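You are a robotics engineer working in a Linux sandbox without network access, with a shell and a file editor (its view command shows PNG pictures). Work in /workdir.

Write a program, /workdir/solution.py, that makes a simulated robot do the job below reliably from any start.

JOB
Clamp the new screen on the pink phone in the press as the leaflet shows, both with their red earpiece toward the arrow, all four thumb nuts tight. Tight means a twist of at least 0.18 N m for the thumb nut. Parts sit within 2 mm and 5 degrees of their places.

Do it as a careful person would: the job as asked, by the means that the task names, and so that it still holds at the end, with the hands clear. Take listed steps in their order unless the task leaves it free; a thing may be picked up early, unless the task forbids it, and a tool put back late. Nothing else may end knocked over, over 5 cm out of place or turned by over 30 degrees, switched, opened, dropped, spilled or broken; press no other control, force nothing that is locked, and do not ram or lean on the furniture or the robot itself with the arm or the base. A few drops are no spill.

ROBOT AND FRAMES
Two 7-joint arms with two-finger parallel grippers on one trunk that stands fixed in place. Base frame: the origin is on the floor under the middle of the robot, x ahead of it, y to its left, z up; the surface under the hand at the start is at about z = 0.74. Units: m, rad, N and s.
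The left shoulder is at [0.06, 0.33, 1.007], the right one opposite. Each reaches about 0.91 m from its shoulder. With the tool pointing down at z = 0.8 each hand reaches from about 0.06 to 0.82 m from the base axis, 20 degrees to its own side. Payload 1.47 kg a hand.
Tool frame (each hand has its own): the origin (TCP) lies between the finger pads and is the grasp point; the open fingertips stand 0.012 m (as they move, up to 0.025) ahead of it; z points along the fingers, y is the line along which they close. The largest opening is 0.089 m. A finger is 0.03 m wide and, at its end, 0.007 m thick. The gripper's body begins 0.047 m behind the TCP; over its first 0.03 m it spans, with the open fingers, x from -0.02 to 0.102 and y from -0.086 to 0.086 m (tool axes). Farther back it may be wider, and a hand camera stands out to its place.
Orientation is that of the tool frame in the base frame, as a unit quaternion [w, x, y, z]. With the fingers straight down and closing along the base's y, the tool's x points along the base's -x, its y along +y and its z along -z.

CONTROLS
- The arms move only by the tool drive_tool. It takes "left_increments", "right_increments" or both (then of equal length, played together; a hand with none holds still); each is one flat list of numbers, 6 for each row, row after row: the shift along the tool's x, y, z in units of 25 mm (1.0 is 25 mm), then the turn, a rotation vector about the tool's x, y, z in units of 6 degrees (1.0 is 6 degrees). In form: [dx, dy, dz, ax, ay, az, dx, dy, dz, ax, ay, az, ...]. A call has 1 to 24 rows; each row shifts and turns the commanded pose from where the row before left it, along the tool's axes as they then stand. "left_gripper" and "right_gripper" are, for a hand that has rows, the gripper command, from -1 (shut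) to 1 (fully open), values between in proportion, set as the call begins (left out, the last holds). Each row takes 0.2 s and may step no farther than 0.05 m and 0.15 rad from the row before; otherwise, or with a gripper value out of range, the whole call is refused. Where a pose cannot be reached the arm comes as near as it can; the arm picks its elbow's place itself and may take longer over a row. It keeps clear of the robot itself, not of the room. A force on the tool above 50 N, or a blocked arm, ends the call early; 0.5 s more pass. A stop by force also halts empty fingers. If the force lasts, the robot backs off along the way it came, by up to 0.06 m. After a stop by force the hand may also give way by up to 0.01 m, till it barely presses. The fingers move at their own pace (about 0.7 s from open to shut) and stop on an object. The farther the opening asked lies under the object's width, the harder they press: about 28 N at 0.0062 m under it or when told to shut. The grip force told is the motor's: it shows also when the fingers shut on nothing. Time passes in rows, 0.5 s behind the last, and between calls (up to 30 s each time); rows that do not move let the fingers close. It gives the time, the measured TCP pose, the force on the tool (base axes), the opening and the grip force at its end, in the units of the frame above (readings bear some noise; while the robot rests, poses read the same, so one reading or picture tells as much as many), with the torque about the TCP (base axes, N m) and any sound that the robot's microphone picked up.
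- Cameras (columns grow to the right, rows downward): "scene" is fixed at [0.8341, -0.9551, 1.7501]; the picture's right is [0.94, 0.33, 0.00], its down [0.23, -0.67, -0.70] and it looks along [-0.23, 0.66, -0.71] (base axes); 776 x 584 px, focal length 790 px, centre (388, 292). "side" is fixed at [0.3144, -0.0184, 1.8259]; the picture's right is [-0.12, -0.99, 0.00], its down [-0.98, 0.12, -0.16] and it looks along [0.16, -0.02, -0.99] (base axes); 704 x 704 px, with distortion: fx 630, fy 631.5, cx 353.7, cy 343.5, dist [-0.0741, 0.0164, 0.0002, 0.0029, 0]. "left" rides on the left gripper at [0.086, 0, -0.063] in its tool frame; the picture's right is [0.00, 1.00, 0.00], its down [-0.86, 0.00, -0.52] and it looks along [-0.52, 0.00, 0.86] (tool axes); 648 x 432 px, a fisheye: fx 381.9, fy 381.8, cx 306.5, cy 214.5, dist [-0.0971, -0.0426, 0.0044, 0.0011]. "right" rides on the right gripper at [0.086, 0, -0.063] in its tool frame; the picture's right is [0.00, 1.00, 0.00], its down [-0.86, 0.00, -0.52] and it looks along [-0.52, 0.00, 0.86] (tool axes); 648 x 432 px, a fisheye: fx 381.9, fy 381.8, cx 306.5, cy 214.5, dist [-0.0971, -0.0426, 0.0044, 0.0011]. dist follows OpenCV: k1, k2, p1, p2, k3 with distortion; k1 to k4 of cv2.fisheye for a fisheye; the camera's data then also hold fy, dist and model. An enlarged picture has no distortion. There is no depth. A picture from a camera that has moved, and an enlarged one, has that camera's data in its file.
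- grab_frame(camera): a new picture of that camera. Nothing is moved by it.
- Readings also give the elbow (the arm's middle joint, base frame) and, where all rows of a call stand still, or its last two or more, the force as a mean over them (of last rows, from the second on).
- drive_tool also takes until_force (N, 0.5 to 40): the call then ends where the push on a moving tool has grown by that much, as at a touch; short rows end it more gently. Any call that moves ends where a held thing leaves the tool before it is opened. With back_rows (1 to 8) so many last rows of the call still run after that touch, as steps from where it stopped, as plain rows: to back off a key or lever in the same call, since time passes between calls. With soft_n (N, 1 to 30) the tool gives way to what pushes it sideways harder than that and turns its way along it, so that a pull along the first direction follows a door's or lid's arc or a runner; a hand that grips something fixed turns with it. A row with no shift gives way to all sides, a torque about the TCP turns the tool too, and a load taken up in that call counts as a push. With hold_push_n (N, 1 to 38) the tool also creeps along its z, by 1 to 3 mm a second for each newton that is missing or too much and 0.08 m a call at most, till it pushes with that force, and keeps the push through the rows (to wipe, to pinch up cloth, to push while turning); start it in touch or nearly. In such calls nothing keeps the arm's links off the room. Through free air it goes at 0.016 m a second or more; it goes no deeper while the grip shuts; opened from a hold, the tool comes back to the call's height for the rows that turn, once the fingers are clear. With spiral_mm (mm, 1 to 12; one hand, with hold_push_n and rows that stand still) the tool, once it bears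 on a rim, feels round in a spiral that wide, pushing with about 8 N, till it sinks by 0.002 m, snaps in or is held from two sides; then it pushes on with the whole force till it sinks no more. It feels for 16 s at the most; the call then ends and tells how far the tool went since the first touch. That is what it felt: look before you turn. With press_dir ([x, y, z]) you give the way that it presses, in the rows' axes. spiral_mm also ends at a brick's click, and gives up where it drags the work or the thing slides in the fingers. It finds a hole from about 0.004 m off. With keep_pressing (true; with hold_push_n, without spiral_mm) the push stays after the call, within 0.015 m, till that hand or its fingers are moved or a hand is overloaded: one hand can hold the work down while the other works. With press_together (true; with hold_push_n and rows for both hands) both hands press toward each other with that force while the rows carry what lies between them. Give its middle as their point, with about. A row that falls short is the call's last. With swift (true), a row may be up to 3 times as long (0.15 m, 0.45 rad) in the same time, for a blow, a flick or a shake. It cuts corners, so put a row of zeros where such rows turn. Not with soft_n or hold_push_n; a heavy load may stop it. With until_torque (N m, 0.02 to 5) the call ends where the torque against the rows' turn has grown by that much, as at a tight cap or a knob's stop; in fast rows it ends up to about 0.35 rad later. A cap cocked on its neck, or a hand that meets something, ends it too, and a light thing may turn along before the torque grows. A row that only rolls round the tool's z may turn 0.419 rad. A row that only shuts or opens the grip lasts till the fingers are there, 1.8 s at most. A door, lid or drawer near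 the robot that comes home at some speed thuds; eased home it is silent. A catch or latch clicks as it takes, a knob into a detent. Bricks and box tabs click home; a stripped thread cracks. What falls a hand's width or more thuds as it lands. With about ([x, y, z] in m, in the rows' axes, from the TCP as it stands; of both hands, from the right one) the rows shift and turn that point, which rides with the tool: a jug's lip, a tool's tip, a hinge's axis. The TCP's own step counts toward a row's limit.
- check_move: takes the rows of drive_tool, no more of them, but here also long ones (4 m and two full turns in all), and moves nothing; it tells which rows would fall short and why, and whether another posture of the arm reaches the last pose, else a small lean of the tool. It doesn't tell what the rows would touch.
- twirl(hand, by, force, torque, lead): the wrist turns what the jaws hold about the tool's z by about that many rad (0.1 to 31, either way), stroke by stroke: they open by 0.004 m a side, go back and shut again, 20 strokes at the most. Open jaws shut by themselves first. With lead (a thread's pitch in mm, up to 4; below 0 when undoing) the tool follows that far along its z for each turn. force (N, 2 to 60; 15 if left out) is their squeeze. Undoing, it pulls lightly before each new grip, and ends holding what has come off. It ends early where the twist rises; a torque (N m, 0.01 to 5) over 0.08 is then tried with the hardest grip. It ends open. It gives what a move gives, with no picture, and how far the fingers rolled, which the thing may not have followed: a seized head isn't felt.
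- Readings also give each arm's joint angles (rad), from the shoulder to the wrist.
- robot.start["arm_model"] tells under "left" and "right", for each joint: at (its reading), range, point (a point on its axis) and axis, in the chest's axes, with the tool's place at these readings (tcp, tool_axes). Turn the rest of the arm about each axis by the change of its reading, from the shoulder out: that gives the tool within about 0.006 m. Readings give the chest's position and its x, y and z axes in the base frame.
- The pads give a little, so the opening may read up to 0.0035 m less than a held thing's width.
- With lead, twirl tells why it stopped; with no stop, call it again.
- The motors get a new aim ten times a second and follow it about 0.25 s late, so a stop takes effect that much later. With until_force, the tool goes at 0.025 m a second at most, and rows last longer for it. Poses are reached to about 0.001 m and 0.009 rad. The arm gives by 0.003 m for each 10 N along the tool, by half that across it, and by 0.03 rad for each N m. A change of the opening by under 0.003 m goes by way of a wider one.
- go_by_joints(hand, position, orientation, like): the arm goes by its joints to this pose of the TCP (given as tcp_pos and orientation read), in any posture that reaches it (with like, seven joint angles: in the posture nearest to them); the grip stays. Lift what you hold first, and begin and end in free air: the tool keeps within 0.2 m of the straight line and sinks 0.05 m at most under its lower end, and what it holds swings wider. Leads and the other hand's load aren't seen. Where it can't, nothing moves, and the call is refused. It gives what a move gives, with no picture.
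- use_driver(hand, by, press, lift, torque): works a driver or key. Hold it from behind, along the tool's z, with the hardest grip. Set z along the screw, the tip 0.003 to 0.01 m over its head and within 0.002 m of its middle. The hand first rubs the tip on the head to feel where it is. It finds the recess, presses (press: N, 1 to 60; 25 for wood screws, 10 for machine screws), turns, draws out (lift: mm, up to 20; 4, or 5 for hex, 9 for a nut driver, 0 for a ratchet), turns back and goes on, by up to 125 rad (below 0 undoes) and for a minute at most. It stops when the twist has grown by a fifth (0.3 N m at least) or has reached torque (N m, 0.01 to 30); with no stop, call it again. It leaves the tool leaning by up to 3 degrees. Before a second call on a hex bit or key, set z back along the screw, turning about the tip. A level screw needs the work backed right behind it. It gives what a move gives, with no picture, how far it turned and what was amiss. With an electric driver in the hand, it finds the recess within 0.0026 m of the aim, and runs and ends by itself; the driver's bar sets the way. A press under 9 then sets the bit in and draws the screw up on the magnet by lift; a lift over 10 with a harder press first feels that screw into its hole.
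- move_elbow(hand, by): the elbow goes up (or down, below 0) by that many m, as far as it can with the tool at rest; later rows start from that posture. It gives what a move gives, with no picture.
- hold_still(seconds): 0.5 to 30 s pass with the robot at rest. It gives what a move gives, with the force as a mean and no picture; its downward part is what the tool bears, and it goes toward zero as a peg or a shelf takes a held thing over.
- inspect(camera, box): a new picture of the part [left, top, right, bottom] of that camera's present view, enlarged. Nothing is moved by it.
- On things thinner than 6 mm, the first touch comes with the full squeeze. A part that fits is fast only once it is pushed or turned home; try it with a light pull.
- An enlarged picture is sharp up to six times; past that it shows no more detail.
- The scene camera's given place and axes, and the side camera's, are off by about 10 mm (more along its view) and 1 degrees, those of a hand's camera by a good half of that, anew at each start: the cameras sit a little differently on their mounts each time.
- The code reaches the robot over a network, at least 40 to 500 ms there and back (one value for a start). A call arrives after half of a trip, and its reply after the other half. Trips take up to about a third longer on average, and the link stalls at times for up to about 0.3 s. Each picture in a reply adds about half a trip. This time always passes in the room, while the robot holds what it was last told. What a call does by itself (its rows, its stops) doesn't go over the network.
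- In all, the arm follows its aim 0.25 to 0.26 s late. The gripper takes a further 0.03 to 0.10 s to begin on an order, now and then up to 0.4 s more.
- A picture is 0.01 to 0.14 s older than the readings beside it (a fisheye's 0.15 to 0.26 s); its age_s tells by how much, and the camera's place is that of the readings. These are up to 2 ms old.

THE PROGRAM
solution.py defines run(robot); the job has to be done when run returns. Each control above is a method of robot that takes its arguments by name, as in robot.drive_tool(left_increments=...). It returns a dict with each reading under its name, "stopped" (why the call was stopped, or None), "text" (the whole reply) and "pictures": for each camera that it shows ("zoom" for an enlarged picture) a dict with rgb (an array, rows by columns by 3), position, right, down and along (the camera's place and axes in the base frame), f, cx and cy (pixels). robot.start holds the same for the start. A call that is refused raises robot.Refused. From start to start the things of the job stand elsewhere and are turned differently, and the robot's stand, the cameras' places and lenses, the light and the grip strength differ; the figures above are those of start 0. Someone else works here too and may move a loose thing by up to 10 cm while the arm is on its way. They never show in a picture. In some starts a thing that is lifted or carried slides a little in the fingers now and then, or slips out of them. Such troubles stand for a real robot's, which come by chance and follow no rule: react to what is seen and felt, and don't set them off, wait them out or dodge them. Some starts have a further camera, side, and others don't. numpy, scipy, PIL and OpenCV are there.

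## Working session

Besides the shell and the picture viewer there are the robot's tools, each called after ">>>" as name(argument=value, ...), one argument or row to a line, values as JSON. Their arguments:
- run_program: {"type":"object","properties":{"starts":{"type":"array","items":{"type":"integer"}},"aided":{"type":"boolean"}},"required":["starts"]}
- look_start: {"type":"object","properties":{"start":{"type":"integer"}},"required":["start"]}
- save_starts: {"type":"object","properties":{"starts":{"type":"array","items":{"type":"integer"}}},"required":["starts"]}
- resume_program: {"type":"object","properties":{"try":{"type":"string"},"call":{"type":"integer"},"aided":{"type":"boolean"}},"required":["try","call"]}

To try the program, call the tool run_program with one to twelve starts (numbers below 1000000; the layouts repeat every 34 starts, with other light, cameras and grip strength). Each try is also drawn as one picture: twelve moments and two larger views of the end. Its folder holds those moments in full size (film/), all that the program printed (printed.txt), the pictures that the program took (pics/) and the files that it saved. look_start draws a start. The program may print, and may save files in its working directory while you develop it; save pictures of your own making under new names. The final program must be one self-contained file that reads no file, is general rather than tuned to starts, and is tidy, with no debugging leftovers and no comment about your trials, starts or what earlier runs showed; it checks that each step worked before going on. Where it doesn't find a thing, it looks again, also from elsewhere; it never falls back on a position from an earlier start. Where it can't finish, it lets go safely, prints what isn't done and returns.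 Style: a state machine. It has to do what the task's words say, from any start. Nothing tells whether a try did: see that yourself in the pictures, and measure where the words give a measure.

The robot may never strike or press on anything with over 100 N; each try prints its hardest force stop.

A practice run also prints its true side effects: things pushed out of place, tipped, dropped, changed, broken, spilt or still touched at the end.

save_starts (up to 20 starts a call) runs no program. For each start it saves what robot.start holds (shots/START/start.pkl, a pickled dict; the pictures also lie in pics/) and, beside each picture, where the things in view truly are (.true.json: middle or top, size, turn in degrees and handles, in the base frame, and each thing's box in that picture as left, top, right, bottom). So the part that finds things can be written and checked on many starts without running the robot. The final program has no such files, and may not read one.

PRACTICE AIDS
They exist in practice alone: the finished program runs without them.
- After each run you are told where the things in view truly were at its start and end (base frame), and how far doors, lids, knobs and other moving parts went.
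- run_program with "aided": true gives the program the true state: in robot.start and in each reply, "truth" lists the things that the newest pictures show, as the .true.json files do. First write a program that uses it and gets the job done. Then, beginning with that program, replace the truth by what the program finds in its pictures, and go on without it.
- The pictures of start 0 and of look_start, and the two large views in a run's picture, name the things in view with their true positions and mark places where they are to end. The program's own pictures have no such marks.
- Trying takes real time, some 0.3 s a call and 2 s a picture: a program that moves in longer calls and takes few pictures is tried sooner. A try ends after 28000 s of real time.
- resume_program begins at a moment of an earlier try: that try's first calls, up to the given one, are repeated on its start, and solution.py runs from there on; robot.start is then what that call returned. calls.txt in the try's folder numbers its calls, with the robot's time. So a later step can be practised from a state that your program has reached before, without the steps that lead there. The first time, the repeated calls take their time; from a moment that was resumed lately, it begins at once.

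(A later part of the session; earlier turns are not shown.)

```bash
cd /workdir; cat src/a_sight.py
```

```text
"""Clamp a new screen on the pink phone in the press.

The hand cameras are calibrated on the press, then a state machine takes each part in turn:
find it, grasp it, measure how it sits in the fingers, seat it and look whether it is seated.
Poses are 4 x 4 matrices in the base frame; a part's origin is the middle of its underside.
"""
from dataclasses import dataclass, field
from enum import Enum, auto
from itertools import chain, product

import cv2
import numpy as np
from numpy.linalg import inv, norm
from scipy.optimize import least_squares
from scipy.spatial.transform import Rotation

MM = 1e-3
DEG = np.pi / 180
UP = np.array([0.0, 0.0, 1.0])


# ---------------------------------------------------------------- geometry

def frame(place=(0, 0, 0), turn=(0, 0, 0)):
    """The pose with this origin and this rotation vector."""
    pose = np.eye(4)
    pose[:3, :3] = cv2.Rodrigues(np.array(turn, float))[0]
    pose[:3, 3] = place
    return pose


def yawed(angle):
    return frame(turn=(0, 0, angle))


def raised(pose, height):
    return frame((0, 0, height)) @ pose


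def apply(pose, points):
    return points @ pose[:3, :3].T + pose[:3, 3]


def turn_of(pose):
    return Rotation.from_matrix(pose[:3, :3]).as_rotvec()


def tilt_of(pose):
    """The angle between a pose's z axis and the way up."""
    return np.arccos(np.clip(pose[2, 2], -1, 1))


def distance(a, b):
    return norm(a[:3, 3] - b[:3, 3])


def close(a, b, length):
    """Whether two poses differ by less than a length, a degree counting as 1.5 mm."""
    return distance(a, b) < length and norm(turn_of(inv(a) @ b)) < length / (1.5 * MM) * DEG


def at_height(flat, z):
    return np.concatenate([flat, np.full(flat.shape[:-1] + (1,), z)], -1)


def rounded(half_x, half_y, radius, x=0.0):
    """A rectangle with round corners, counterclockwise; given in mm, returned in m."""
    points = []
    for k, (sx, sy) in enumerate([(1, 1), (-1, 1), (-1, -1), (1, -1)]):
        for a in (k + np.linspace(0, 1, 7)) * np.pi / 2:
            points.append((x + sx * (half_x - radius) + radius * np.cos(a),
                           sy * (half_y - radius) + radius * np.sin(a)))
    return np.array(points) * MM


def strip(x0, x1, half_y):
    return rounded((x1 - x0) / 2, half_y, 0, (x0 + x1) / 2)


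def disc(radius):
    return rounded(radius, radius, radius)


def along_outline(polygon, spacing):
    """Evenly spaced points on a polygon, and its outward normals there."""
    steps = np.roll(polygon, -1, 0) - polygon
    lengths = norm(steps, axis=1)
    ends = np.cumsum(lengths)
    count = max(16, int(ends[-1] / spacing))
    places = (np.arange(count) + 0.5) * ends[-1] / count
    side = np.searchsorted(ends, places)
    heading = steps[side] / lengths[side, None]
    points = polygon[side] + heading * (places - ends[side] + lengths[side])[:, None]
    return points, heading[:, ::-1] * (1, -1)


# ---------------------------------------------------------------- the things of the job

MAT, LIGHT, GREEN, BLUE, GOLD, ROSE, PINK, RED, DARK, UNSEEN, ANY, SCARLET = range(12)
# log(red / green) and log(blue / green) of each colour, once balanced on the bench mat
TINTS = [(MAT, -0.24, -0.12), (LIGHT, 0.0, 0.0), (GREEN, -0.56, -0.31), (BLUE, -0.5, 0.6),
         (GOLD, 0.2, -0.9), (GOLD, 0.05, -0.5), (ROSE, 0.27, 0.08), (PINK, 0.65, 0.25),
         (RED, 1.0, -0.07), (RED, 0.55, -0.05)]
MAT_RGB = np.array([0.77, 1.0, 0.885], np.float32)
# Thin red and pink marks blur into paler ones; a large red mark does not.
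ALIKE = {PINK: (ROSE, PINK, RED), RED: (ROSE, PINK, RED), SCARLET: (RED,)}
AWAY, ALWAYS, FACING = -1, 0, 1


@dataclass(eq=False)
class Kind:
    """A prism with coloured marks on it, and how the fingers take it."""
    name: str
    outline: np.ndarray
    height: float
    colour: int
    sides: tuple                                # where its sides begin and end in a picture
    marks: list = field(default_factory=list)   # polygon, height, colour
    holes: list = field(default_factory=list)
    symmetry: int = 1                           # like turns about its axis; 0 if round
    width: float = 58 * MM                      # between the fingers
    waist: float = 5 * MM                       # the height that the fingertips must reach
    overlap: float = 3.5 * MM                   # and how much farther they had best go

    def __post_init__(self):
        low, high = self.sides
        rims = [(self.outline, high, self.colour, AWAY)]
        if low is not None:
            rims += [(self.outline, low, self.colour, FACING), (self.outline, high, ANY, FACING)]
        rims += [(polygon, z, colour, ALWAYS) for polygon, z, colour in self.marks
                 if z <= self.height]
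        rims += [(polygon, self.height, DARK, ALWAYS) for polygon in self.holes]
        self.radius = norm(self.outline, axis=1).max()
        self.rims = []
        for polygon, z, colour, when in rims:
            points, normals = along_outline(polygon, self.radius / 16)
            self.rims.append((at_height(points, z), at_height(normals, 0), colour, when))
        solids = [(self.outline, 0.0), (self.outline, self.height)]
        solids += [(polygon, z) for polygon, z, _ in self.marks if z > self.height]
        self.hull = np.vstack([at_height(along_outline(p, 6 * MM)[0], z) for p, z in solids])

    def middle(self, pose):
        return apply(pose, self.waist * UP)

    def edges(self, eye):
        """The edges that show from a place: points, tangents, outward directions and colour."""
        for points, normals, colour, when in self.rims:
            keep = when * ((eye - points) * normals).sum(1) >= 0
            yield points[keep], np.cross(UP, normals[keep]), normals[keep], colour


class Nut(Kind):
    """A wheel on a hub, which may lie any way up."""
    hub, bore = 7.9 * MM, 3.4 * MM
    spokes = at_height(along_outline(disc(13), 0.8 * MM)[1], 0)

    def __post_init__(self):
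        super().__post_init__()
        rings = [(self.hub, 0.0), (self.radius, self.sides[0]), (self.radius, self.height)]
        self.hull = np.vstack([self.spokes[::4] * radius + z * UP for radius, z in rings])

    def lying(self, middle, tilt, heading=0.0):
        return frame(middle, heading * UP) @ frame(turn=(0, tilt, 0)) @ frame(-self.waist * UP)

    def flipped(self, pose):
        return pose @ frame(2 * self.waist * UP, (np.pi, 0, 0))

    def edges(self, eye):
        low, high = self.sides
        elevation = np.arctan2(eye[2] - (low + high) / 2, norm(eye[:2]))
        above = elevation > 0
        face, near, far = (UP, high, low) if above else (-UP, low, high)
        rim, hub, bore = self.spokes, self.spokes[::2], self.spokes[::4]
        facing = rim @ eye > self.radius
        rings = [(rim[~facing], self.radius, near, face, GOLD),
                 (rim[facing], self.radius, far, -face, ANY),
                 (hub[hub @ eye > self.hub] if above else hub, self.hub, 0.2 * MM, -UP, ANY)]
        if abs(elevation) > 20 * DEG:
            rings.append((bore, self.bore, self.height * above, 0 * UP, DARK))
        for normals, radius, z, outward, colour in rings:
            normals = normals[~self.hides(normals * radius + z * UP, eye)]
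            yield normals * radius + z * UP, np.cross(UP, normals), normals + outward, colour
        flanks = rim[facing != np.roll(facing, 1)]
        levels = np.linspace(low + MM, high - MM, int(12 * np.cos(elevation)))
        normals = np.repeat(flanks, len(levels), 0)
        points = normals * self.radius + np.outer(np.tile(levels, len(flanks)), UP)
        yield points, np.tile(UP, (len(points), 1)), normals, ANY

    def hides(self, points, eye):
        rays = (eye - points) / norm(eye - points, axis=1, keepdims=True)
        steps = points + np.arange(2, 20, 2)[:, None, None] * MM * rays
        radius = np.where(steps[..., 2] > self.sides[0], self.radius, self.hub)
        return ((norm(steps[..., :2], axis=-1) < radius - 0.3 * MM)
                & (steps[..., 2] > 0.3 * MM) & (steps[..., 2] < self.sides[1])).any(0)


# The press's studs in crosswise order, its guide pins, and their tops over its underside.
STUDS = np.array([(52, 44), (-52, -44), (52, -44), (-52, 44)]) * MM
PINS = np.array([(sx * x, sy * y) for x, y in [(62.35, 14), (36, 32.35)]
                 for sx, sy in product((1, -1), repeat=2)]) * MM
STUD_TOP, PIN_TOP = 50 * MM, 32 * MM
PITCH = 1 * MM

LAYER = rounded(58.85, 28.85, 8.3)
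GREEN_PAD = Kind('green silicone pad', LAYER, 5 * MM, GREEN, (0.7 * MM, 4.7 * MM), symmetry=2,
                 waist=3 * MM, overlap=3 * MM)
PHONE = Kind('pink phone', LAYER, 8 * MM, PINK, (0.5 * MM, 7.3 * MM),
             marks=[(strip(-53.3, -46.4, 19.85), 6.8 * MM, BLUE),
                    (strip(-43, 19, 22), 7.2 * MM, DARK),
                    (strip(22.9, 52.85, 23.95), 6.8 * MM, GREEN)])
SCREEN = Kind('new screen', LAYER, 3 * MM, LIGHT, (0.3 * MM, 3 * MM),
              marks=[(strip(-44.35, 44.35, 25.4), 3 * MM, DARK),
                     (strip(50.25, 52.6, 6.9), 3 * MM, RED)], waist=1.5 * MM, overlap=2.5 * MM)
FOAM_PAD = Kind('yellow foam pad', rounded(58.7, 28.75, 8.3), 8 * MM, GOLD, (0.4 * MM, 7.8 * MM),
                symmetry=2)
PLATE = Kind('pressure plate', strip(-65.65, 65.65, 55.65), 8 * MM, DARK, (0.0, 8 * MM),
             marks=[(disc(13), 34 * MM, BLUE)], holes=[disc(3.6) + place for place in STUDS],
             symmetry=2, width=26 * MM, waist=26 * MM, overlap=6 * MM)
NUT = Nut('thumb nut', disc(12.87), 15 * MM, GOLD, (4.4 * MM, 14.6 * MM), symmetry=0,
          width=25 * MM, waist=9.5 * MM, overlap=6 * MM)
PRESS = Kind('press', rounded(99.5, 61.6, 6), 12 * MM, LIGHT, (None, 12 * MM),
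             marks=[(np.array([(76, -12), (94, 0), (76, 12)]) * MM, 12 * MM, SCARLET)])
STACK = [GREEN_PAD, PHONE, SCREEN, FOAM_PAD, PLATE]
EARPIECE = np.array(list(product((50.8, 51.4), range(-5, 6)))) * MM     # on phone and screen

LEAFLET_HALF_WIDTH, LEAFLET_DEPTH, LEAFLET_HEIGHT = 0.21, 0.193, 0.265
BOARD_HEIGHT = 6 * MM
BENCH_Z = 0.74

CELL = 2 * MM
GRID_ORIGIN = np.array([0.2, -0.6])
GRID = np.stack(np.meshgrid(np.arange(420), np.arange(600)), -1) * CELL + GRID_ORIGIN


# ---------------------------------------------------------------- pictures

def picture_pose(picture):
    u, _, vt = np.linalg.svd(np.array([picture[k] for k in ('right', 'down', 'along')]).T)
    pose = frame(picture['position'])
    pose[:3, :3] = u @ vt
    return pose


class Camera:
    """A hand's camera: its stated mount, its calibrated mount and its white balance."""

    def __init__(self, picture, tool):
        self.stated = inv(tool) @ picture_pose(picture)
        self.mount = self.stated
        self.lens = {key: picture.get(key) for key in ('f', 'fy', 'cx', 'cy', 'model', 'dist')}
        self.size = np.array(picture['rgb'].shape[1::-1])
        pixels = picture['rgb'][::4, ::4].reshape(-1, 3).astype(np.float32)
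        mat = pixels[(pixels[:, 1] > 1.1 * pixels[:, 0]) & (pixels[:, 1] > 1.03 * pixels[:, 2])]
        self.gains = MAT_RGB / np.median(mat if len(mat) else pixels, 0)


def to_pixels(lens, rays):
    """Project points given in a camera's own axes."""
    across = np.maximum(norm(rays[..., :2], axis=-1), 1e-9)
    if lens.get('model') == 'fisheye':
        angle = np.minimum(np.arctan2(across, rays[..., 2]), 1.2)
        scale = angle * np.polyval([*lens['dist'][::-1], 1], angle ** 2) / across
    else:
        scale = 1 / np.maximum(rays[..., 2], 1e-3)
    focal = (lens['f'], lens.get('fy') or lens['f'])
    return rays[..., :2] * scale[..., None] * focal + (lens['cx'], lens['cy'])


def sample(image, pixels, method=cv2.INTER_LINEAR, outside=0):
    flat = pixels.reshape(len(pixels), -1, 2).astype(np.float32)
    values = cv2.remap(image, flat, None, method, borderValue=outside)
    return values.reshape(pixels.shape[:-1] + image.shape[2:])


def looks(labels, colour):
    return np.isin(labels, ALIKE.get(colour, colour))


class View:
    """One picture of a hand's camera, with each pixel sorted into a colour."""

    def __init__(self, picture, camera, tool_place, opening):
        self.lens, self.camera, self.opening = picture, camera, opening
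        self.tool = picture_pose(picture) @ inv(camera.stated)
        self.tool[:3, 3] = tool_place
        self.rgb = cv2.GaussianBlur(picture['rgb'].astype(np.float32), (0, 0), 0.7) * camera.gains
        self.brightness = self.rgb.max(2)
        logs = np.log(self.rgb + 0.05)
        red, blue = logs[..., 0] - logs[..., 1], logs[..., 2] - logs[..., 1]
        nearest = np.argmin([(red - r) ** 2 + (blue - b) ** 2 for _, r, b in TINTS], 0)
        self.labels = np.array([colour for colour, _, _ in TINTS], np.uint8)[nearest]
        self.labels[self.brightness < np.where(self.labels == LIGHT, 0.6, 0.22)] = DARK

    @property
    def pose(self):
        return self.tool @ self.camera.mount

    def project(self, points):
        return to_pixels(self.lens, apply(inv(self.pose), points))

    def ray_to(self, pose):
        return (pose - self.pose)[:3, 3] / distance(pose, self.pose)

    def behind_fingers(self, points):
        """Whether the fingers may stand between the camera and these points."""
        eye = self.camera.mount[:3, 3]
        rays = apply(inv(self.tool), points) - eye
        hidden = np.zeros(points.shape[:-1], bool)
        for x in (0.02, 0.0, -0.02):
            share = (x - eye[0]) / np.minimum(rays[..., 0], -1e-6)
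            side = np.abs(eye[1] + share * rays[..., 1]) - self.opening / 2
            z = eye[2] + share * rays[..., 2]
            hidden |= (z < 0.036) & (side > -0.008) & (side < 0.024 + 1.5 * np.maximum(-z, 0))
        return hidden

    def colours(self, points):
        """The colour seen at each point; the fingers and the lens's black rim count as unseen."""
        labels = sample(self.labels, self.project(points), cv2.INTER_NEAREST, UNSEEN)
        rays = apply(inv(self.pose), points)
        off_axis = np.arctan2(norm(rays[..., :2], axis=-1), rays[..., 2])
        doubtful = (labels == DARK) & (self.behind_fingers(points) | (off_axis > 0.8))
        labels[doubtful | (off_axis > 1.0)] = UNSEEN
        return labels

    def blot_out(self, points):
        """Count the outline of some points as unseen, once the thing there has gone."""
        corners = np.clip(self.project(points), -5000, 5000).astype(np.int32)
        cv2.fillConvexPoly(self.labels, cv2.convexHull(corners), UNSEEN)

    def likeness(self, colour):
        """An image that falls by about one at an edge where this colour ends."""
        if colour == DARK:
            return -np.log(self.brightness + 0.05) / 0.6
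        return looks(self.labels, colour).astype(np.float32)


# ---------------------------------------------------------------- finding things

def pattern(kind):
    """A kind's patches as seen from above: polygon, polygons cut out, colour, whether it is so."""
    marks = [polygon for polygon, _, _ in kind.marks]
    half = np.abs(kind.outline).max(0)
    patches = [(kind.outline, marks, kind.colour, True)]
    patches += [(polygon, [], colour, True) for polygon, _, colour in kind.marks]
    if kind is not SCREEN:
        inner, outer = (kind.outline * (1 + gap * MM / half) for gap in (4, 14))
        patches.append((outer, [inner], kind.colour, False))
    return patches


def match_pattern(patches, labels, yaws):
    """For each cell of a colour map, how well the pattern fits there at best, and at which yaw."""
    seen = (labels != UNSEEN).astype(np.float32)
    best, best_yaw = np.zeros_like(seen), np.zeros_like(seen)
    for yaw in yaws:
        turn = yawed(yaw)[:2, :2]
        size = np.abs(np.vstack([p[0] for p in patches]) @ turn.T).max(0) // CELL + 2
        score = 0
        for polygon, cuts, colour, wanted in patches:
            kernel = np.zeros((2 * size[::-1] + 1).astype(int), np.float32)
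            for shape, value in [(polygon, 1)] + [(cut, 0) for cut in cuts]:
                corners = np.round((shape @ turn.T / CELL + size) * 16).astype(np.int32)
                cv2.fillPoly(kernel, [corners], value, shift=4)
            hits = (looks(labels, colour) == wanted) * seen
            if kernel.sum() < 150 and kernel.size > 1500:       # a small mark is easily missed
                hits = cv2.dilate(hits, np.ones((5, 5), np.uint8))
            kernel /= kernel.sum()
            share, visible = (cv2.filter2D(m, -1, kernel, borderType=cv2.BORDER_CONSTANT)
                              for m in (hits, seen))
            score = score + np.minimum(share / np.maximum(visible, 0.6), 1) / len(patches)
        best_yaw[score > best] = yaw
        best = np.maximum(best, score)
    return best, best_yaw


def search(kind, view, z, allowed):
    """Rough poses at which a view may show this kind with its underside near z, best first."""
    labels = view.colours(at_height(GRID, z + kind.height))
    labels[~allowed] = UNSEEN
    telling = kind.marks[0][2] if kind in (PRESS, PLATE, SCREEN) else kind.colour
    rows, columns = np.nonzero(looks(labels, telling))
    if len(rows) < 8:
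        return []
    pad = int(2 * kind.radius / CELL) + 8
    part = np.s_[max(0, rows.min() - pad):rows.max() + pad,
                 max(0, columns.min() - pad):columns.max() + pad]
    yaws = np.arange(0, 360 / kind.symmetry, 10) * DEG if kind.symmetry else [0.0]
    score, yaw = match_pattern(pattern(kind), labels[part], yaws)
    found = []
    while score.max() > 0.68 and len(found) < 6:
        cell = np.unravel_index(score.argmax(), score.shape)
        place = GRID[part][cell]
        found.append((float(score[cell]), frame((*place, z), (0, 0, yaw[cell]))))
        score[norm(GRID[part] - place, axis=-1) < max(0.8 * kind.radius, 0.02)] = 0
    return found


def find_edges(kind, pose, view, reach):
    """Seek the kind's edges within reach of where the pose puts them.

    Returns the model points found, their pixels, the picture's normals scaled to m a pixel,
    and how many points should be in sight.
    """
    eye = view.pose[:3, 3]
    found, in_sight = [], 0
    for local, tangents, normals, colour in kind.edges(apply(inv(pose), eye)):
        points, outward = apply(pose, local), normals @ pose[:3, :3].T
        pixels = view.project(points)
        keep = ((pixels > 4) & (pixels < np.array(view.rgb.shape[1::-1]) - 5)).all(1)
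        if kind is not PLATE and keep.any():
            keep &= np.any([view.colours(points + side * MM * outward) != UNSEEN
                            for side in (-2, 2)], 0)
        if not keep.any():
            continue
        local, points, outward, pixels = local[keep], points[keep], outward[keep], pixels[keep]
        in_sight += len(local)
        tangent = view.project(points + 0.1 * MM * tangents[keep] @ pose[:3, :3].T) - pixels
        tangent /= norm(tangent, axis=1, keepdims=True) + 1e-12
        normal = tangent[:, ::-1] * (1, -1)
        shift = view.project(points + 0.1 * MM * outward) - pixels
        normal *= np.sign((normal * shift).sum(1, keepdims=True))
        pixel_size = norm(points - eye, axis=1) / view.lens['f']
        span = max(2.0, reach / np.median(pixel_size))
        offsets = np.arange(-span - 4, span + 4.1, 0.5)
        lines = (pixels[:, None, None] + offsets[:, None, None] * normal[:, None, None]
                 + np.array([-1.0, 0, 1])[:, None] * tangent[:, None, None])
        profile = sample(view.rgb, lines).mean(2)
        step = norm(profile[:, 9:-5] - profile[:, 5:-9], axis=-1)
        left, middle, right = step[:, :-2], step[:, 1:-1], step[:, 2:]
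        merit = middle * (middle >= left) * (middle >= right)
        if colour != ANY:
            like = cv2.blur(sample(view.likeness(colour), lines).mean(2), (5, 1))
            merit *= np.clip(like[:, 3:-13] - like[:, 13:-3], 0, 1)
        merit *= 1 - 0.5 * (offsets[8:-8] / span) ** 2
        rows, peak = np.arange(len(local)), merit.argmax(1)
        a, b, c = left[rows, peak], middle[rows, peak], right[rows, peak]
        offset = offsets[8:-8][peak] + 0.25 * (a - c) / np.minimum(a - 2 * b + c, -1e-6)
        good = merit[rows, peak] > 0.02
        found.append(np.c_[local, pixels + offset[:, None] * normal,
                           normal * pixel_size[:, None]][good])
    table = np.vstack(found) if found else np.zeros((0, 7))
    return table[:, :3], table[:, 3:5], table[:, 5:], in_sight


def misfit(pose, view, edges):
    """How far, in m, each edge point lies from where the pose puts it."""
    local, pixels, normals, _ = edges
    return ((view.project(apply(pose, local)) - pixels) * normals).sum(1)


def fit(kind, guess, view, reach=8 * MM, rise=10 * MM, tip=10 * DEG):
    """Fit a pose to the edges in a view; rise and tip tell how far off the guess may be.

    Returns the pose and the share of its edges that the view confirms.
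    """
    doubt = np.array([0.03, 0.03, rise, tip, tip, 0.3])
    pixel_size = distance(guess, view.pose) / view.lens['f']
    pose, nudges = guess, [frame(d[:3], d[3:]) for d in np.eye(6) * 1e-5]
    for span in np.geomspace(reach, max(0.8 * MM, 2 * pixel_size), 7):
        edges = find_edges(kind, pose, view, span)
        if len(edges[0]) < 12:
            return guess, 0.0
        spread = max(span / 5, 0.5 * pixel_size)
        for _ in range(3):
            error = misfit(pose, view, edges)
            slopes = np.array([misfit(pose @ n, view, edges) - error for n in nudges]).T / 1e-5
            weight = 25 / len(error) / (spread ** 2 + error ** 2)
            drift = inv(guess) @ pose
            change = -np.linalg.solve(
                slopes.T * weight @ slopes + np.diag(doubt ** -2),
                slopes.T * weight @ error + np.r_[drift[:3, 3], turn_of(drift)] / doubt ** 2)
            pose = pose @ frame(change[:3], change[3:])
    near = misfit(pose, view, edges) / max(0.35 * MM, 1.2 * pixel_size)
    return pose, np.exp(-near ** 2 / 2).sum() / max(edges[3], 24)


def fit_closely(kind, guess, view):
    """The best of many fits, since one fit may settle on the wrong one of two close edges."""
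    best = max((fit(kind, guess, view, reach) for reach in (7 * MM, 2.5 * MM)), key=share_of)
    for _ in range(2):
        pose, share = best
        nudges = [(view.ray_to(pose) * 3 * MM, (0, 0, 0)), ((0, 0, 2 * MM), (0, 0, 0)),
                  ((0, 0, 0), (4 * DEG, 0, 0)), ((0, 0, 0), (0, 3 * DEG, 0))]
        for (shift, turn), sign in product(nudges, (1, -1)):
            start = frame(sign * np.array(shift)) @ pose @ frame(turn=sign * np.array(turn))
            best = max(best, fit(kind, start, view, 1.8 * MM), key=share_of)
        if best[1] < share + 0.03:
            break
    return best


def share_of(result):
    return result[1]


def is_steady(nut):
    """Whether a nut lies on one of its faces or on its rim, where it stays by itself."""
    return abs(np.sin(2 * tilt_of(nut))) < np.sin(8 * DEG)


def shows_earpiece(kind, pose, view):
    return looks(view.colours(apply(pose, at_height(EARPIECE, kind.height))), RED).mean() > 0.4


def measure(kind, guess, others, view):
    """Fit a part closely; if it does not lie quite as guessed, try the other guesses too."""
    def worth(result):
        return result[1] + 0.1 * (kind is NUT and is_steady(result[0]))

    best = fit_closely(kind, guess, view)
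    sure, reach, tip = (0.85, 5 * MM, 3 * DEG) if kind is NUT else (0.55, 7 * MM, 20 * DEG)
    if best[1] < sure:
        fits = sorted((fit(kind, other, view, reach, tip=tip) for other in others), key=worth)
        rival = max((fit_closely(kind, pose, view) for pose, _ in fits[-2:]), key=worth)
        best = rival if worth(rival) > worth(best) + 0.04 else best
    if kind in (PHONE, SCREEN) and not shows_earpiece(kind, best[0], view):
        turned = fit_closely(kind, best[0] @ yawed(np.pi), view)
        best = turned if shows_earpiece(kind, turned[0], view) else best
    return best


def ways_to_lie(kind, guess):
    if kind is not NUT:
        return [guess @ frame(turn=(x * DEG, y * DEG, 0))
                for x, y in product((-15, 0, 15), repeat=2)]
    lies = chain([(0, 0), (180, 0)], product([90], range(0, 360, 20)),
                 product((30, 60, 120, 150), range(0, 360, 45)))
    return [NUT.lying(NUT.middle(guess), tilt * DEG, heading * DEG) for tilt, heading in lies]


def calibrate(views, press):
    """Adjust the cameras' mounts and the press's pose to its edges in all these views.

    Returns the press's pose and the median misfit.
    """
    cameras = list({id(view.camera): view.camera for view in views}.values())
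    sightings = []
    for view in views:
        pose, share = fit(PRESS, press, view, 14 * MM, 20 * MM, 3 * DEG)
        if share > 0.6:
            sightings.append((view, find_edges(PRESS, pose, view, 0.8 * MM)))
    if any(sum(view.camera is camera for view, _ in sightings) < 3 for camera in cameras):
        return press, np.inf

    def set_up(x):
        for camera, change in zip(cameras, x[4:].reshape(-1, 6)):
            camera.mount = camera.stated @ frame(change[:3], change[3:])
        return press @ frame(x[:3], (0, 0, x[3]))

    def errors(x):
        pose = set_up(x)
        return np.concatenate([misfit(pose, view, edges) for view, edges in sightings] + [x / 50])

    x = np.zeros(4 + 6 * len(cameras))
    for spread in (5 * MM, 0.5 * MM, 0.12 * MM):
        x = least_squares(errors, x, loss='cauchy', f_scale=spread, x_scale=MM).x
    return set_up(x), np.median(np.abs(errors(x)))
```

```bash
cd /workdir; cat src/b_bench.py dev/hooks.py dev/resume.py dev/cases.py dev/log.py dev/rig.py dev/off.py
```

```text
# ---------------------------------------------------------------- the bench as a height map

COLOUR_HEIGHTS = np.array([0, 6, 21, 50, 26, 13, 21, 21, 24, 30]) * MM


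def inside(polygon, margin=0.0):
    """The cells of the grid that lie within a margin of the convex hull of some points."""
    cells = np.zeros(GRID.shape[:2], np.uint8)
    corners = np.round((polygon[:, :2] - GRID_ORIGIN) / CELL * 16).astype(np.int32)
    cv2.fillConvexPoly(cells, cv2.convexHull(corners), 1, shift=4)
    return grown(cells, margin) > 0


def grown(image, margin):
    size = 2 * int(round(margin / CELL)) + 1
    return cv2.dilate(image, cv2.getStructuringElement(cv2.MORPH_ELLIPSE, (size, size)))


def look_up(image, points):
    cells = np.round((points[..., :2] - GRID_ORIGIN) / CELL).astype(int)
    return image[np.clip(cells[..., 1], 0, image.shape[0] - 1),
                 np.clip(cells[..., 0], 0, image.shape[1] - 1)]


class Bench:
    """What lies where on the bench: a colour map, and the press and leaflet as solids."""

    def __init__(self):
        self.z = BENCH_Z
        self.labels = np.full(GRID.shape[:2], UNSEEN, np.uint8)
        self.detail = np.zeros(GRID.shape[:2])
        self.press = None
        self.leaflet = None     # origin in the middle of its front edge, x toward its back
        self.fitted = []        # kind and pose of each part that is in the press

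    def take_in(self, view, allowed=True, ageing=0.6):
        """Copy a view's colours into the map wherever it shows the bench well enough."""
        points = at_height(GRID, self.z + BOARD_HEIGHT)
        labels = cv2.medianBlur(view.colours(points), 3)
        rays = view.pose[:3, 3] - points
        detail = rays[..., 2] / (rays ** 2).sum(-1)
        self.detail *= ageing
        better = allowed & (labels != UNSEEN) & (detail > self.detail)
        self.labels[better], self.detail[better] = labels[better], detail[better]

    def covered_by(self, kind, pose, view):
        """The cells that a thing stands on, or hides in a view."""
        points, eye = apply(pose, kind.hull), view.pose[:3, 3]
        stretch = (eye[2] - self.z - BOARD_HEIGHT) / (eye[2] - points[:, 2:])
        return inside(np.vstack([points, eye + (points - eye) * stretch]), 3 * MM)

    def find_leaflet(self):
        """Find the leaflet: a long straight edge with the mat before it and print behind it."""
        half = LEAFLET_HALF_WIDTH / MM
        patches = [(strip(6, 18, half - 4), [], LIGHT, True),
                   (strip(18, 150, half - 4), [], MAT, False),
                   (strip(-12, -2, half), [], MAT, True),
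                   (strip(-2, 10, half + 20), [strip(-9, 19, half + 6)], MAT, True)]
        score, yaw = match_pattern(patches, self.labels, np.arange(-30, 31, 2) * DEG)
        cell = np.unravel_index(score.argmax(), score.shape)
        if score[cell] > 0.75:
            self.leaflet = frame((*GRID[cell], self.z), (0, 0, yaw[cell]))

    def leaflet_corners(self):
        return apply(self.leaflet, np.array([
            (x, side * LEAFLET_HALF_WIDTH, z) for side in (1, -1)
            for x, z in [(0, 0), (LEAFLET_DEPTH, 0), (LEAFLET_DEPTH, LEAFLET_HEIGHT)]]))

    def leaflet_gap(self, points):
        """How far the nearest of some points is from the leaflet's slope and sides."""
        x, y, z = apply(inv(self.leaflet), points).T
        before = (z * LEAFLET_DEPTH - x * LEAFLET_HEIGHT) / np.hypot(LEAFLET_DEPTH, LEAFLET_HEIGHT)
        return np.maximum(before, np.abs(y) - LEAFLET_HALF_WIDTH).min()

    def in_sight(self, view):
        """The cells of the work area that neither leaflet nor fitted parts hide in a view."""
        corners, eye = self.leaflet_corners(), view.pose[:3, 3]
        drop = np.maximum(eye[2] - corners[:, 2:], 0.1 * (eye[2] - self.z))
        shadow = eye + (corners - eye) * (eye[2] - self.z) / drop
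        hidden = [inside(np.vstack([corners, shadow]))]
        hidden += [self.covered_by(kind, pose, view) for kind, pose in self.fitted]
        return (np.abs(GRID[..., 1] - self.press[1, 3]) < 0.57) & ~np.any(hidden, 0)

    def heights(self, without=None):
        """The top of everything but the leaflet, leaving out the colours of some cells."""
        heights = COLOUR_HEIGHTS[self.labels]
        if without is not None:
            heights[without] = 0
        heights[inside(self.leaflet_corners(), 4 * MM)] = 2 * MM
        base = apply(self.press, PRESS.hull)
        heights[inside(base, 4 * MM)] = 0
        heights[inside(base, 1 * MM)] = PRESS.height
        solids = [apply(pose, at_height(kind.outline, kind.height)) for kind, pose in self.fitted]
        solids += [apply(pose, at_height(polygon, z)) for kind, pose in self.fitted
                   for polygon, z, _ in kind.marks if z > kind.height]
        solids += [apply(self.press, at_height(disc(3) + place, top))
                   for places, top in ((PINS, PIN_TOP), (STUDS, STUD_TOP)) for place in places]
        for points in solids:
            cells = inside(points)
            heights[cells] = np.maximum(heights[cells], points[:, 2].max() - self.z)
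        return (heights + self.z).astype(np.float32)


# ================================================================ development hooks
import pickle as _pk, time as _time, os as _os
np.set_printoptions(suppress=True, precision=2, linewidth=220)
import builtins as _bi
_LOG = []
def print(*a, **k):
    t = ' '.join(str(x) for x in a)
    with open('trace.txt', 'a') as f: f.write(t + '\n')
    if not t.startswith((' ', '[')) and 'in place' not in t: _bi.print(t[:150])
_T0 = _time.time(); _JOB = [None]; _N = [0]; _STATE = ['']
def _yaw(T): return np.degrees(np.arctan2(T[1, 0], T[0, 0]))
def _show(T): return f'{T[:3,3]*1000} y{_yaw(T):.1f} t{np.degrees(tilt_of(T)):.1f}'
def _wrap_state(name):
    f = getattr(Job, name)
    def g(self):
        _JOB[0] = self; _STATE[0] = name
        print(f'[c{_CALLS[0]} {_time.time()-_T0:.0f}s/{max(a.reading["clock"] for a in self.arms):.0f}s] {name.upper()}', self.kind.name if self.kind else '', self.arm.hand, flush=True)
        r = f(self)
        if name == 'calibrate':
            print('   press', _show(self.bench.press), 'leaflet', _show(self.bench.leaflet), [((a.camera.mount[:3,3]-a.camera.stated[:3,3])*1000, turn_of(a.camera.mount@inv(a.camera.stated))*1000) for a in self.arms])
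        if name in ('approach',) and r is State.GRASP: h = inv(self.tool) @ self.pose; print('   grasp', self.arm.hand, _show(self.tool), f'lean {np.degrees(np.arcsin(self.tool[2,0])):.0f} hold {self.kind.middle(h)*1000} lean {np.degrees(np.arctan2(h[0,2],-h[2,2])):.0f} stretch {self.arm.stretch(self.tool):.3f}')
        if name in ('find',): print('   found', _show(self.pose))
        if name in ('grasp','seat','run_down'): print('   tool', _show(self.arm.tool), 'w', self.arm.opening, 'j', self.arm.read('joint angles'))
        if name == 'check': print('   miss', _show(inv(self.seat_pose)@self.pose))
        return r
    setattr(Job, name, g)
for _s in State:
    if _s is not State.END: _wrap_state(_s.name.lower())
_view_of = Arm.view_of
def _logged_view(self, picture):
    v = _view_of(self, picture); v.number = _N[0]; _N[0] += 1; j = _JOB[0]
    pic = {k: picture[k] for k in picture if k != 'rgb'}
    with open('views.pkl', 'ab') as f:
        _pk.dump(dict(n=v.number, state=_STATE[0], kind=j.kind.name if j and j.kind else None, hand=self.hand, pic=pic, png=cv2.imencode('.png', picture['rgb'])[1], place=self.read('tcp_pos'), opening=self.opening, camera=dict(self.camera.__dict__), press=j.bench.press if j else None, leaflet=j.bench.leaflet if j else None, pose=j.pose if j else None, hold=self.hold if self.load else None, truth=_TRUTH[0]), f)
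    return v
Arm.view_of = _logged_view
_TRUTH = [None]
_measure = measure
def measure(kind, guess, others, view):
    t0 = _time.time(); pose, share = _measure(kind, guess, others, view); t = ''; self = _JOB[0]
    if _TRUTH[0]:
        mid = apply(pose, np.array([0, 0, kind.hull[:, 2].max() / 2]))
        c = [x for x in _TRUTH[0] if kind.name in x['name']]
        if c:
            x = min(c, key=lambda x: norm(mid - x['centre'])); t = f"err {(mid-x['centre'])*1000} truth y{x['yaw']} t{x['tilt']}"
    h = inv(view.tool) @ pose
    print(f'   measure #{view.number}', _show(pose), f'share {share:.2f} {_time.time()-t0:.0f}s', t, f'hold {kind.middle(h)*1000} lean {np.degrees(np.arctan2(h[0,2],-h[2,2])):.0f}' if self.arm.load else '')
    return pose, share
_settle = Arm.settle
def _logged_settle(self, goal, within=0.4*MM, **o):
    n = _CALLS[0]; r = _settle(self, goal, within, **o); m = inv(self.tool) @ goal
    if within < 2*MM or _CALLS[0]-n > 2: print(f'   settle {_CALLS[0]-n} calls', m[:3,3]*1000, turn_of(m)*1000, 'TOUCH' if r else '')
    return r
Arm.settle = _logged_settle
_lower = Job.lower
def _logged_lower(self, *a, **k):
    _lower(self, *a, **k); print(f'   lower gap {self.gap(self.seat_pose)*1000 if _STATE[0] == "seat" else 0:.1f}', _show(self.arm.tool@self.arm.hold), 'tool', _show(self.arm.tool), 'j', self.arm.read('joint angles'))
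Job.lower = _logged_lower
_CALLS = [0]
class _Spy:
    def __init__(s, robot): s._r = robot; s.start = robot.start; s.Refused = robot.Refused
    def __getattr__(s, name):
        f = getattr(s._r, name)
        def g(**k):
            _CALLS[0] += 1; r = f(**k)
            if name in ('inspect', 'grab_frame'): _TRUTH[0] = r.get('truth')
            extra = [l for l in r['text'].split('\n') if l and not l.startswith(('left_', 'right_', 'chest', 'clock', 'left joint', 'right joint', 'truth'))] if name in ('drive_tool','twirl','move_elbow','hold_still') else []
            if name in ('twirl','move_elbow','go_by_joints') or 'hold_push_n' in k or (extra and name != 'hold_still') or r.get('stopped'):
                h = k.get('hand') or ('left' if 'left_increments' in k else 'right')
                print(f'      call {_CALLS[0]} {name}', {a: b for a, b in k.items() if 'increments' not in a and a not in ('press_dir','position','orientation','like','lead','force','hand')}, [('TOUCH' if 'as much as was asked' in e else e[:160]) for e in extra], r.get(h + '_tcp_pos'), 'F', r.get(h + '_wrist_force'), 'T', r.get(h + '_ft_torque'), 'w', r.get(h + '_opening'))
            if _STATE[0] == 'prove' and name == 'drive_tool' and len(k) == 1 and len(list(k.values())[0]) == 18:
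                h = list(k)[0].split('_')[0]; print(f'      step T {r[h + "_ft_torque"]} j7 {r[h + "_joint angles"][6]} w {r[h + "_opening"]}')
            return r
        return g
def run(robot):
    Job(_Spy(robot)).run()
    print(f'real {_time.time()-_T0:.0f}s calls {_CALLS[0]}', flush=True)


# ================================================================ resume hook
def _resume(robot, run_name, upto, fitted, nuts, state, hand='right', **extra):
    L = []
    with open(f'/workdir/runs/{run_name}/views.pkl', 'rb') as f:
        while len(L) <= upto:
            try: L.append(_pk.load(f))
            except EOFError: break
    st = dict(_pk.load(open(f'/workdir/shots/{int(run_name.split("start")[1]) % 34}/start.pkl', 'rb'))); now = robot.start
    for k in now:
        if k != 'pictures' or len(now[k]) >= 3: st[k] = now[k]
    spy = _Spy(robot); spy.start = st
    J = Job(spy); _JOB[0] = J; e = L[-1]; B = J.bench
    B.press, B.leaflet = e['press'], e['leaflet']; B.z = B.press[2, 3]
    cams = {a.hand: a.camera for a in J.arms}
    for x in L: cams[x['hand']].__dict__.update(x['camera'])
    J.calibrated = True; last = None
    kinds = {k.name: k for k in STACK + [NUT]}
    for x in L:
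        if x['pic'].get('model') == 'fisheye':
            pic = dict(x['pic'], rgb=cv2.imdecode(x['png'], 1)); v = View(pic, cams[x['hand']], x['place'], x['opening'])
            J.views.append(v); B.take_in(v, ageing=1.0 if x['state'] in ('survey', 'calibrate') else 0.6)
        if x['state'] == 'grasp': J.kind, J.pose = kinds[x['kind']], x['pose']; J.forget_part(J.views)
    for k in STACK[:fitted]:
        J.kind = k; B.fitted.append((k, J.seats()[0]))
    places = J.on_studs(J.stack_height())
    for x in L:
        if x['state'] == 'check' and x['kind'] == 'thumb nut' and len(J.nuts()) < nuts:
            p = min(places, key=lambda p: distance(p, x['pose']))
            if not any(p is q for q in J.nuts()): B.fitted.append((NUT, p))
    J.arm = [a for a in J.arms if a.hand == hand][0]
    J.kind = (STACK + [NUT] * 5)[len(B.fitted)]; J.pose = e['pose']
    if extra.get('load'): J.arm.load, J.arm.hold = J.kind, e['hold']
    _N[0] = len(L)
    return J
def _go(J, state, stop=lambda J, s: False):
    while state is not State.END and not stop(J, state):
        try:
            state = getattr(J, state.name.lower())()
        except (Trouble, J.robot.Refused) as trouble:
            print(f'{state.name}: {trouble}'); J.setbacks += 1
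            state = {State.GIVE_UP: State.PARK, State.PARK: State.END}.get(state, State.RECOVER)
        if J.setbacks > 10: print('TOO MANY'); break
    print(f'real {_time.time()-_T0:.0f}s calls {_CALLS[0]}')

def run(robot):
    t = robot.start['clock']; near = lambda x: abs(t - x) < 1.0
    def one_nut(n): return lambda J, s: len(J.nuts()) >= n
    if near(981.7):
        J = _resume(robot, '013_start16', 100, 5, 2, None); _go(J, State.NEXT_PART, one_nut(4))
    elif near(703.7):
        J = _resume(robot, '013_start11', 80, 5, 1, None); _go(J, State.FIND, one_nut(2))
    elif near(975.7):
        J = _resume(robot, '013_start4', 94, 5, 3, None, 'left'); J.pose = None; _go(J, State.NEXT_PART)
        if len(J.tight) == 4:
            print('SECOND ROUND'); J.tight = set(); _go(J, State.PROVE)
    elif near(378.0):
        J = _resume(robot, '013_start12', 55, 4, 0, None, load=True); arm = J.arm
        J.seat_pose = seat = min(J.seats(), key=lambda p: norm(turn_of(inv(p) @ J.pose)))
        J.measure_hold(); print('  gap', J.gap(seat))
        for way in ({'soft_n': 1.5}, {'spiral_mm': 3}):
            if J.gap(seat) > 1.8 * MM:
                J.press_down([arm.tool] * 8, 6, **way); J.measure_hold(); print('  gap', J.gap(seat))
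        J.let_go(); J.check()
    else: print('unknown moment', t)
from off import *
import sol as S
def load(run):
    out=[]
    with open(f'/workdir/runs/{run}/views.pkl','rb') as f:
        while True:
            try: out.append(pickle.load(f))
            except EOFError: break
    return out
def view(e,camera=None):
    pic=dict(e['pic']); pic['rgb']=cv2.imdecode(e['png'],1)
    if camera is None:
        camera=S.Camera.__new__(S.Camera); camera.__dict__.update(e['camera'])
    return S.View(pic,camera,e['place'],e['opening'])
def bgr(e): return cv2.imdecode(e['png'],1)[...,::-1].copy()
KINDS={k.name:k for k in S.STACK+[S.NUT]}
if __name__=='__main__':
    L=load(sys.argv[1]); idx=[int(a) for a in sys.argv[4:]] or range(len(L)); ims=[]
    for i in idx:
        im=bgr(L[i]); cv2.putText(im,f"{i} {L[i]['state']} {L[i]['hand']}",(5,22),0,0.8,(0,0,255),2); ims.append(im)
    mont.mont(ims,'/workdir/v/a.png',int(sys.argv[2]),int(sys.argv[3]))
from log import *
MM=1e-3;DEG=np.pi/180
class Robot:
    def __init__(s,start): s.start=pickle.load(open(f'/workdir/shots/{start}/start.pkl','rb')); s.Refused=KeyError
def job_at(run,upto,fitted=5):
    start=int(run.split('start')[1]); J=S.Job(Robot(start)); L=load(run)[:upto+1]; e=L[-1]; B=J.bench
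    B.press,B.leaflet=e['press'],e['leaflet']; B.z=B.press[2,3]
    for a in J.arms:
        for x in L:
            if x['hand']==a.hand: a.camera.__dict__.update(x['camera'])
    cams={a.hand:a.camera for a in J.arms}
    for x in L:
        if x['pic'].get('model')=='fisheye':
            v=view(x,cams[x['hand']]); J.views.append(v); B.take_in(v,ageing=1.0 if x['state'] in('survey','calibrate') else 0.6)
    for k in S.STACK[:fitted]:
        J.kind=k; B.fitted.append((k,J.seats()[0]))
    return J,L
def show_map(B,path='/workdir/v/a.png',without=None):
    a=PAL[B.labels]; h=np.clip((B.heights(without)-B.z)/0.06*255,0,255).astype(np.uint8)
    f=lambda im: np.ascontiguousarray(im.transpose(1,0,2)[::-1,::-1])
    mont.mont([f(a),f(cv2.applyColorMap(h,cv2.COLORMAP_JET))],path,2,800)
import sys,pickle,json,glob,time
sys.path.insert(0,'/workdir'); sys.path.insert(0,'/workdir/src')
import numpy as np,cv2,mont
np.set_printoptions(suppress=True,precision=2,linewidth=220)
def tool_of(r,h):
    from scipy.spatial.transform import Rotation
    q=r[h+'_orientation']; T=np.eye(4); T[:3,:3]=Rotation.from_quat([q[1],q[2],q[3],q[0]]).as_matrix(); T[:3,3]=r[h+'_tcp_pos']; return T
def start_views(S,s):
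    st=pickle.load(open(f'/workdir/shots/{s}/start.pkl','rb')); V={}
    for h in ('left','right'):
        T=tool_of(st,h); c=S.Camera(st['pictures'][h],T); V[h]=S.View(st['pictures'][h],c,T[:3,3],st[h+'_opening'])
    return V
def truth(s):
    th={}
    for f in glob.glob(f'/workdir/shots/{s}/pics/*.true.json'):
        for t in json.load(open(f))['things']: th[(t['name'],tuple(t['centre']))]=t
    return list(th.values())
def draw(S,im,kind,pose,view,col=(0,0,255),k=1):
    eye=view.pose[:3,3]
    for local,t,n,c in kind.edges(S.apply(np.linalg.inv(pose),eye)):
        P=S.apply(pose,local)
        for q in view.project(P): cv2.circle(im,(int((q[0]+.5)*k*16-8),int((q[1]+.5)*k*16-8)),14,col,-1,cv2.LINE_AA,4)
PAL=np.array([[120,160,110],[220,220,220],[0,140,0],[255,60,0],[0,200,255],[200,180,255],[140,0,255],[0,0,255],[30,30,30],[128,0,128]],np.uint8)
def yaw(T): return np.degrees(np.arctan2(T[1,0],T[0,0]))
```

```bash
cd /workdir; grep -n "APPROACH: the right" runs/018_start9/trace.txt | head -3; n=$(grep -n "APPROACH: the right" runs/018_start9/trace.txt | head -1 | cut -d: -f1); sed -n "$((n-45)),$((n+14))p" runs/018_start9/trace.txt | cut -c1-260
```

```text
240:APPROACH: the right arm cannot follow its way
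   found [758.   102.   742.92] y0.0 t0.0
[c340 965s/718s] APPROACH thumb nut left
   measure #76 [764.14 112.59 738.52] y5.5 t0.4 share 0.93 1s err [-0.91  0.58 -0.98] truth y-173.0 t0 
   grasp left [760.69 113.72 768.14] y-20.0 t168.0 lean 12 hold [-0.    0.   19.08] lean 12 stretch 0.608
[c345 987s/729s] GRASP thumb nut left
   settle 1 calls [0.21 0.12 0.26] [-2.75 -1.79  0.95] 
   settle 1 calls [ 0.04  0.12 -0.54] [ 3.23 -0.7   3.9 ] 
   tool [757.5 115.5 801.1] y-19.8 t168.5 w 0.024 j [0.26, 0.965, 0.058, 1.129, -0.042, 0.85, -0.033]
[c352 1002s/745s] CARRY thumb nut left
   measure #78 [760.95 114.07 772.68] y9.3 t0.6 share 0.73 5s err [ 0.02  0.08 -0.82] truth y-178.0 t1 hold [-0.11 -0.11 19.19] lean 12
[c354 1010s/746s] SEAT thumb nut left
SEAT: the thumb nut has left the fingers
[c355 1017s/752s] RECOVER thumb nut left
[c359 1022s/756s] FIND thumb nut left
   found [738.    62.   742.92] y0.0 t0.0
[c359 1022s/756s] APPROACH thumb nut left
   measure #81 [738.46  60.57 732.21] y27.6 t6.9 share 0.87 1s err [-1.41  0.81 -7.34] truth y-61.0 t180 
   grasp left [735.72  61.75 768.9 ] y-25.5 t167.1 lean 13 hold [ 0.    0.   19.08] lean 6 stretch 0.598
[c364 1037s/764s] GRASP thumb nut left
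   settle 2 calls [ 0.57 -0.56  0.17] [-1.96  3.46  0.91] 
   settle 2 calls [0.34 0.32 0.27] [-1.96  3.46  0.91] 
   tool [730.2  63.5 805.8] y-25.5 t166.9 w 0.0258 j [0.342, 0.897, 0.058, 1.248, -0.073, 0.771, -0.023]
[c373 1050s/779s] CARRY thumb nut left
   measure #83 [733.41  62.71 789.6 ] y-178.3 t179.8 share 0.91 4s err [-0.61  0.71 -0.9 ] truth y-60.0 t180 hold [-2.6  -0.03 25.37] lean -167
[c375 1057s/780s] SET_ASIDE thumb nut left
      call 377 drive_tool {'until_force': 4} ['TOUCH'] [0.4861, 0.0706, 0.77] F [0.1, 0.2, 0.5] T [0.0, 0.01, 0.02] w 0.0252
   lower gap 0.0 [489.96  68.82 756.2 ] y177.1 t176.3 tool [486.1  70.6 770. ] y-29.9 t170.2 j [0.433, 0.354, 0.105, 2.29, -0.126, 0.332, 0.122]
[c379 1072s/794s] APPROACH thumb nut left
   measure #85 [489.5   70.05 753.83] y171.5 t179.7 share 0.91 7s  
   grasp left [478.58  76.14 765.95] y-30.0 t120.0 lean 60 hold [-11.72   0.    20.65] lean -120 stretch 0.300
[c384 1096s/803s] GRASP thumb nut left
      call 387 drive_tool {'until_force': 5} ['left hand out of reach, approached as far as the arm can: row 1 (row 1: joint 5, 7 at its end (1 is at the shoulder); short by 0.004 m and 0.035 rad)'] [0.4591, 0.0862, 0.7802] F [-0.2, 0.1, 0.0] T [0.0, 0.0, -0.0
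      call 391 drive_tool {'until_force': 5} ['left hand out of reach, approached as far as the arm can: row 1 (row 1: joint 5, 7 at its end (1 is at the shoulder); short by 0.003 m and 0.017 rad)'] [0.4588, 0.0849, 0.7783] F [0.9, -0.4, -0.1] T [-0.01, 0.01, 
      call 393 drive_tool {'until_force': 5} ['left hand out of reach, approached as far as the arm can: row 1 (row 1: joint 5, 7 at its end (1 is at the shoulder); short by 0.004 m and 0.017 rad)'] [0.4577, 0.085, 0.7786] F [0.2, 0.0, 0.1] T [-0.02, -0.03, 0.
      call 395 drive_tool {'until_force': 5} ['left hand out of reach, approached as far as the arm can: row 1 (row 1: joint 5, 7 at its end (1 is at the shoulder); short by 0.004 m and 0.017 rad)'] [0.4586, 0.0847, 0.7782] F [0.4, 0.3, -0.3] T [0.01, 0.0, 0.0
   settle 10 calls [ 0.18 -2.58 -0.14] [-16.48  -0.43  -2.21] 
   settle 4 calls [ 0.3  -0.28 -0.39] [2.83 1.33 2.24] 
   tool [433.9 102.3 804.7] y-30.8 t120.2 w 0.024 j [-0.815, 0.349, 1.253, 2.731, -3.025, 0.747, 2.71]
[c403 1121s/835s] CARRY thumb nut left
   measure #87 [444.75  96.32 792.91] y165.9 t179.3 share 0.81 4s err [ 0.65  0.33 -0.59] truth y-51.0 t180 hold [-12.13  -0.1   21.32] lean -119
[c405 1128s/836s] SET_ASIDE thumb nut left
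      call 407 drive_tool {'until_force': 4} ['TOUCH'] [0.4277, 0.1011, 0.7687] F [0.3, 0.7, 0.0] T [-0.01, 0.0, -0.04] w 0.024
   lower gap 0.0 [420.11 105.63 754.49] y-149.6 t99.6 tool [427.7 101.1 768.7] y-29.7 t160.1 j [-0.412, 0.829, 1.086, 1.988, -0.716, 1.229, 0.548]
[c409 1144s/851s] APPROACH thumb nut left
      call 412 drive_tool {} ['right hand out of reach, approached as far as the arm can: row 1 (row 1: the arm would meet the other arm; short by 0.017 m and 0.035 rad)'] [0.3575, 0.1302, 0.8274] F [0.2, 0.1, 0.4] T [0.03, 0.0, 0.01] w 0.0343
APPROACH: the right arm cannot follow its way
[c412 1152s/864s] RECOVER thumb nut right
      call 414 drive_tool {} ['right hand out of reach, approached as far as the arm can: row 1 (row 1: the arm would meet the other arm; short by 0.016 m and 0.0 rad)'] [0.3577, 0.1301, 0.8275] F [-0.7, -0.2, -0.4] T [0.03, -0.02, 0.01] w 0.0343
RECOVER: the right arm cannot follow its way
[c414 1154s/866s] RECOVER thumb nut right
      call 416 drive_tool {} ['right hand out of reach, approached as far as the arm can: row 1 (row 1: the arm would meet the other arm; short by 0.016 m and 0.0 rad)'] [0.3577, 0.1301, 0.8275] F [0.1, 0.5, -0.3] T [-0.03, -0.01, 0.02] w 0.0343
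RECOVER: the right arm cannot follow its way
[c416 1155s/868s] RECOVER thumb nut right
      call 418 drive_tool {} ['right hand out of reach, approached as far as the arm can: row 1 (row 1: the arm would meet the other arm; short by 0.014 m and 0.0 rad)'] [0.3577, 0.1301, 0.8275] F [-0.3, -0.1, -0.3] T [-0.02, 0.0, -0.02] w 0.0343
RECOVER: the right arm cannot follow its way
[c418 1156s/869s] RECOVER thumb nut right
      call 420 drive_tool {} ['right hand out of reach, approached as far as the arm can: row 1 (row 1: the arm would meet the other arm; short by 0.015 m and 0.0 rad)'] [0.3577, 0.1301, 0.8275] F [0.2, 0.5, 0.0] T [0.0, -0.01, 0.0] w 0.0343
RECOVER: the right arm cannot follow its way
[c420 1157s/871s] RECOVER thumb nut right
      call 422 drive_tool {} ['right hand out of reach, approached as far as the arm can: row 1 (row 1: the arm would meet the other arm; short by 0.015 m and 0.0 rad)'] [0.3577, 0.1301, 0.8275] F [0.3, -0.7, -0.3] T [0.0, -0.02, 0.01] w 0.0343
```

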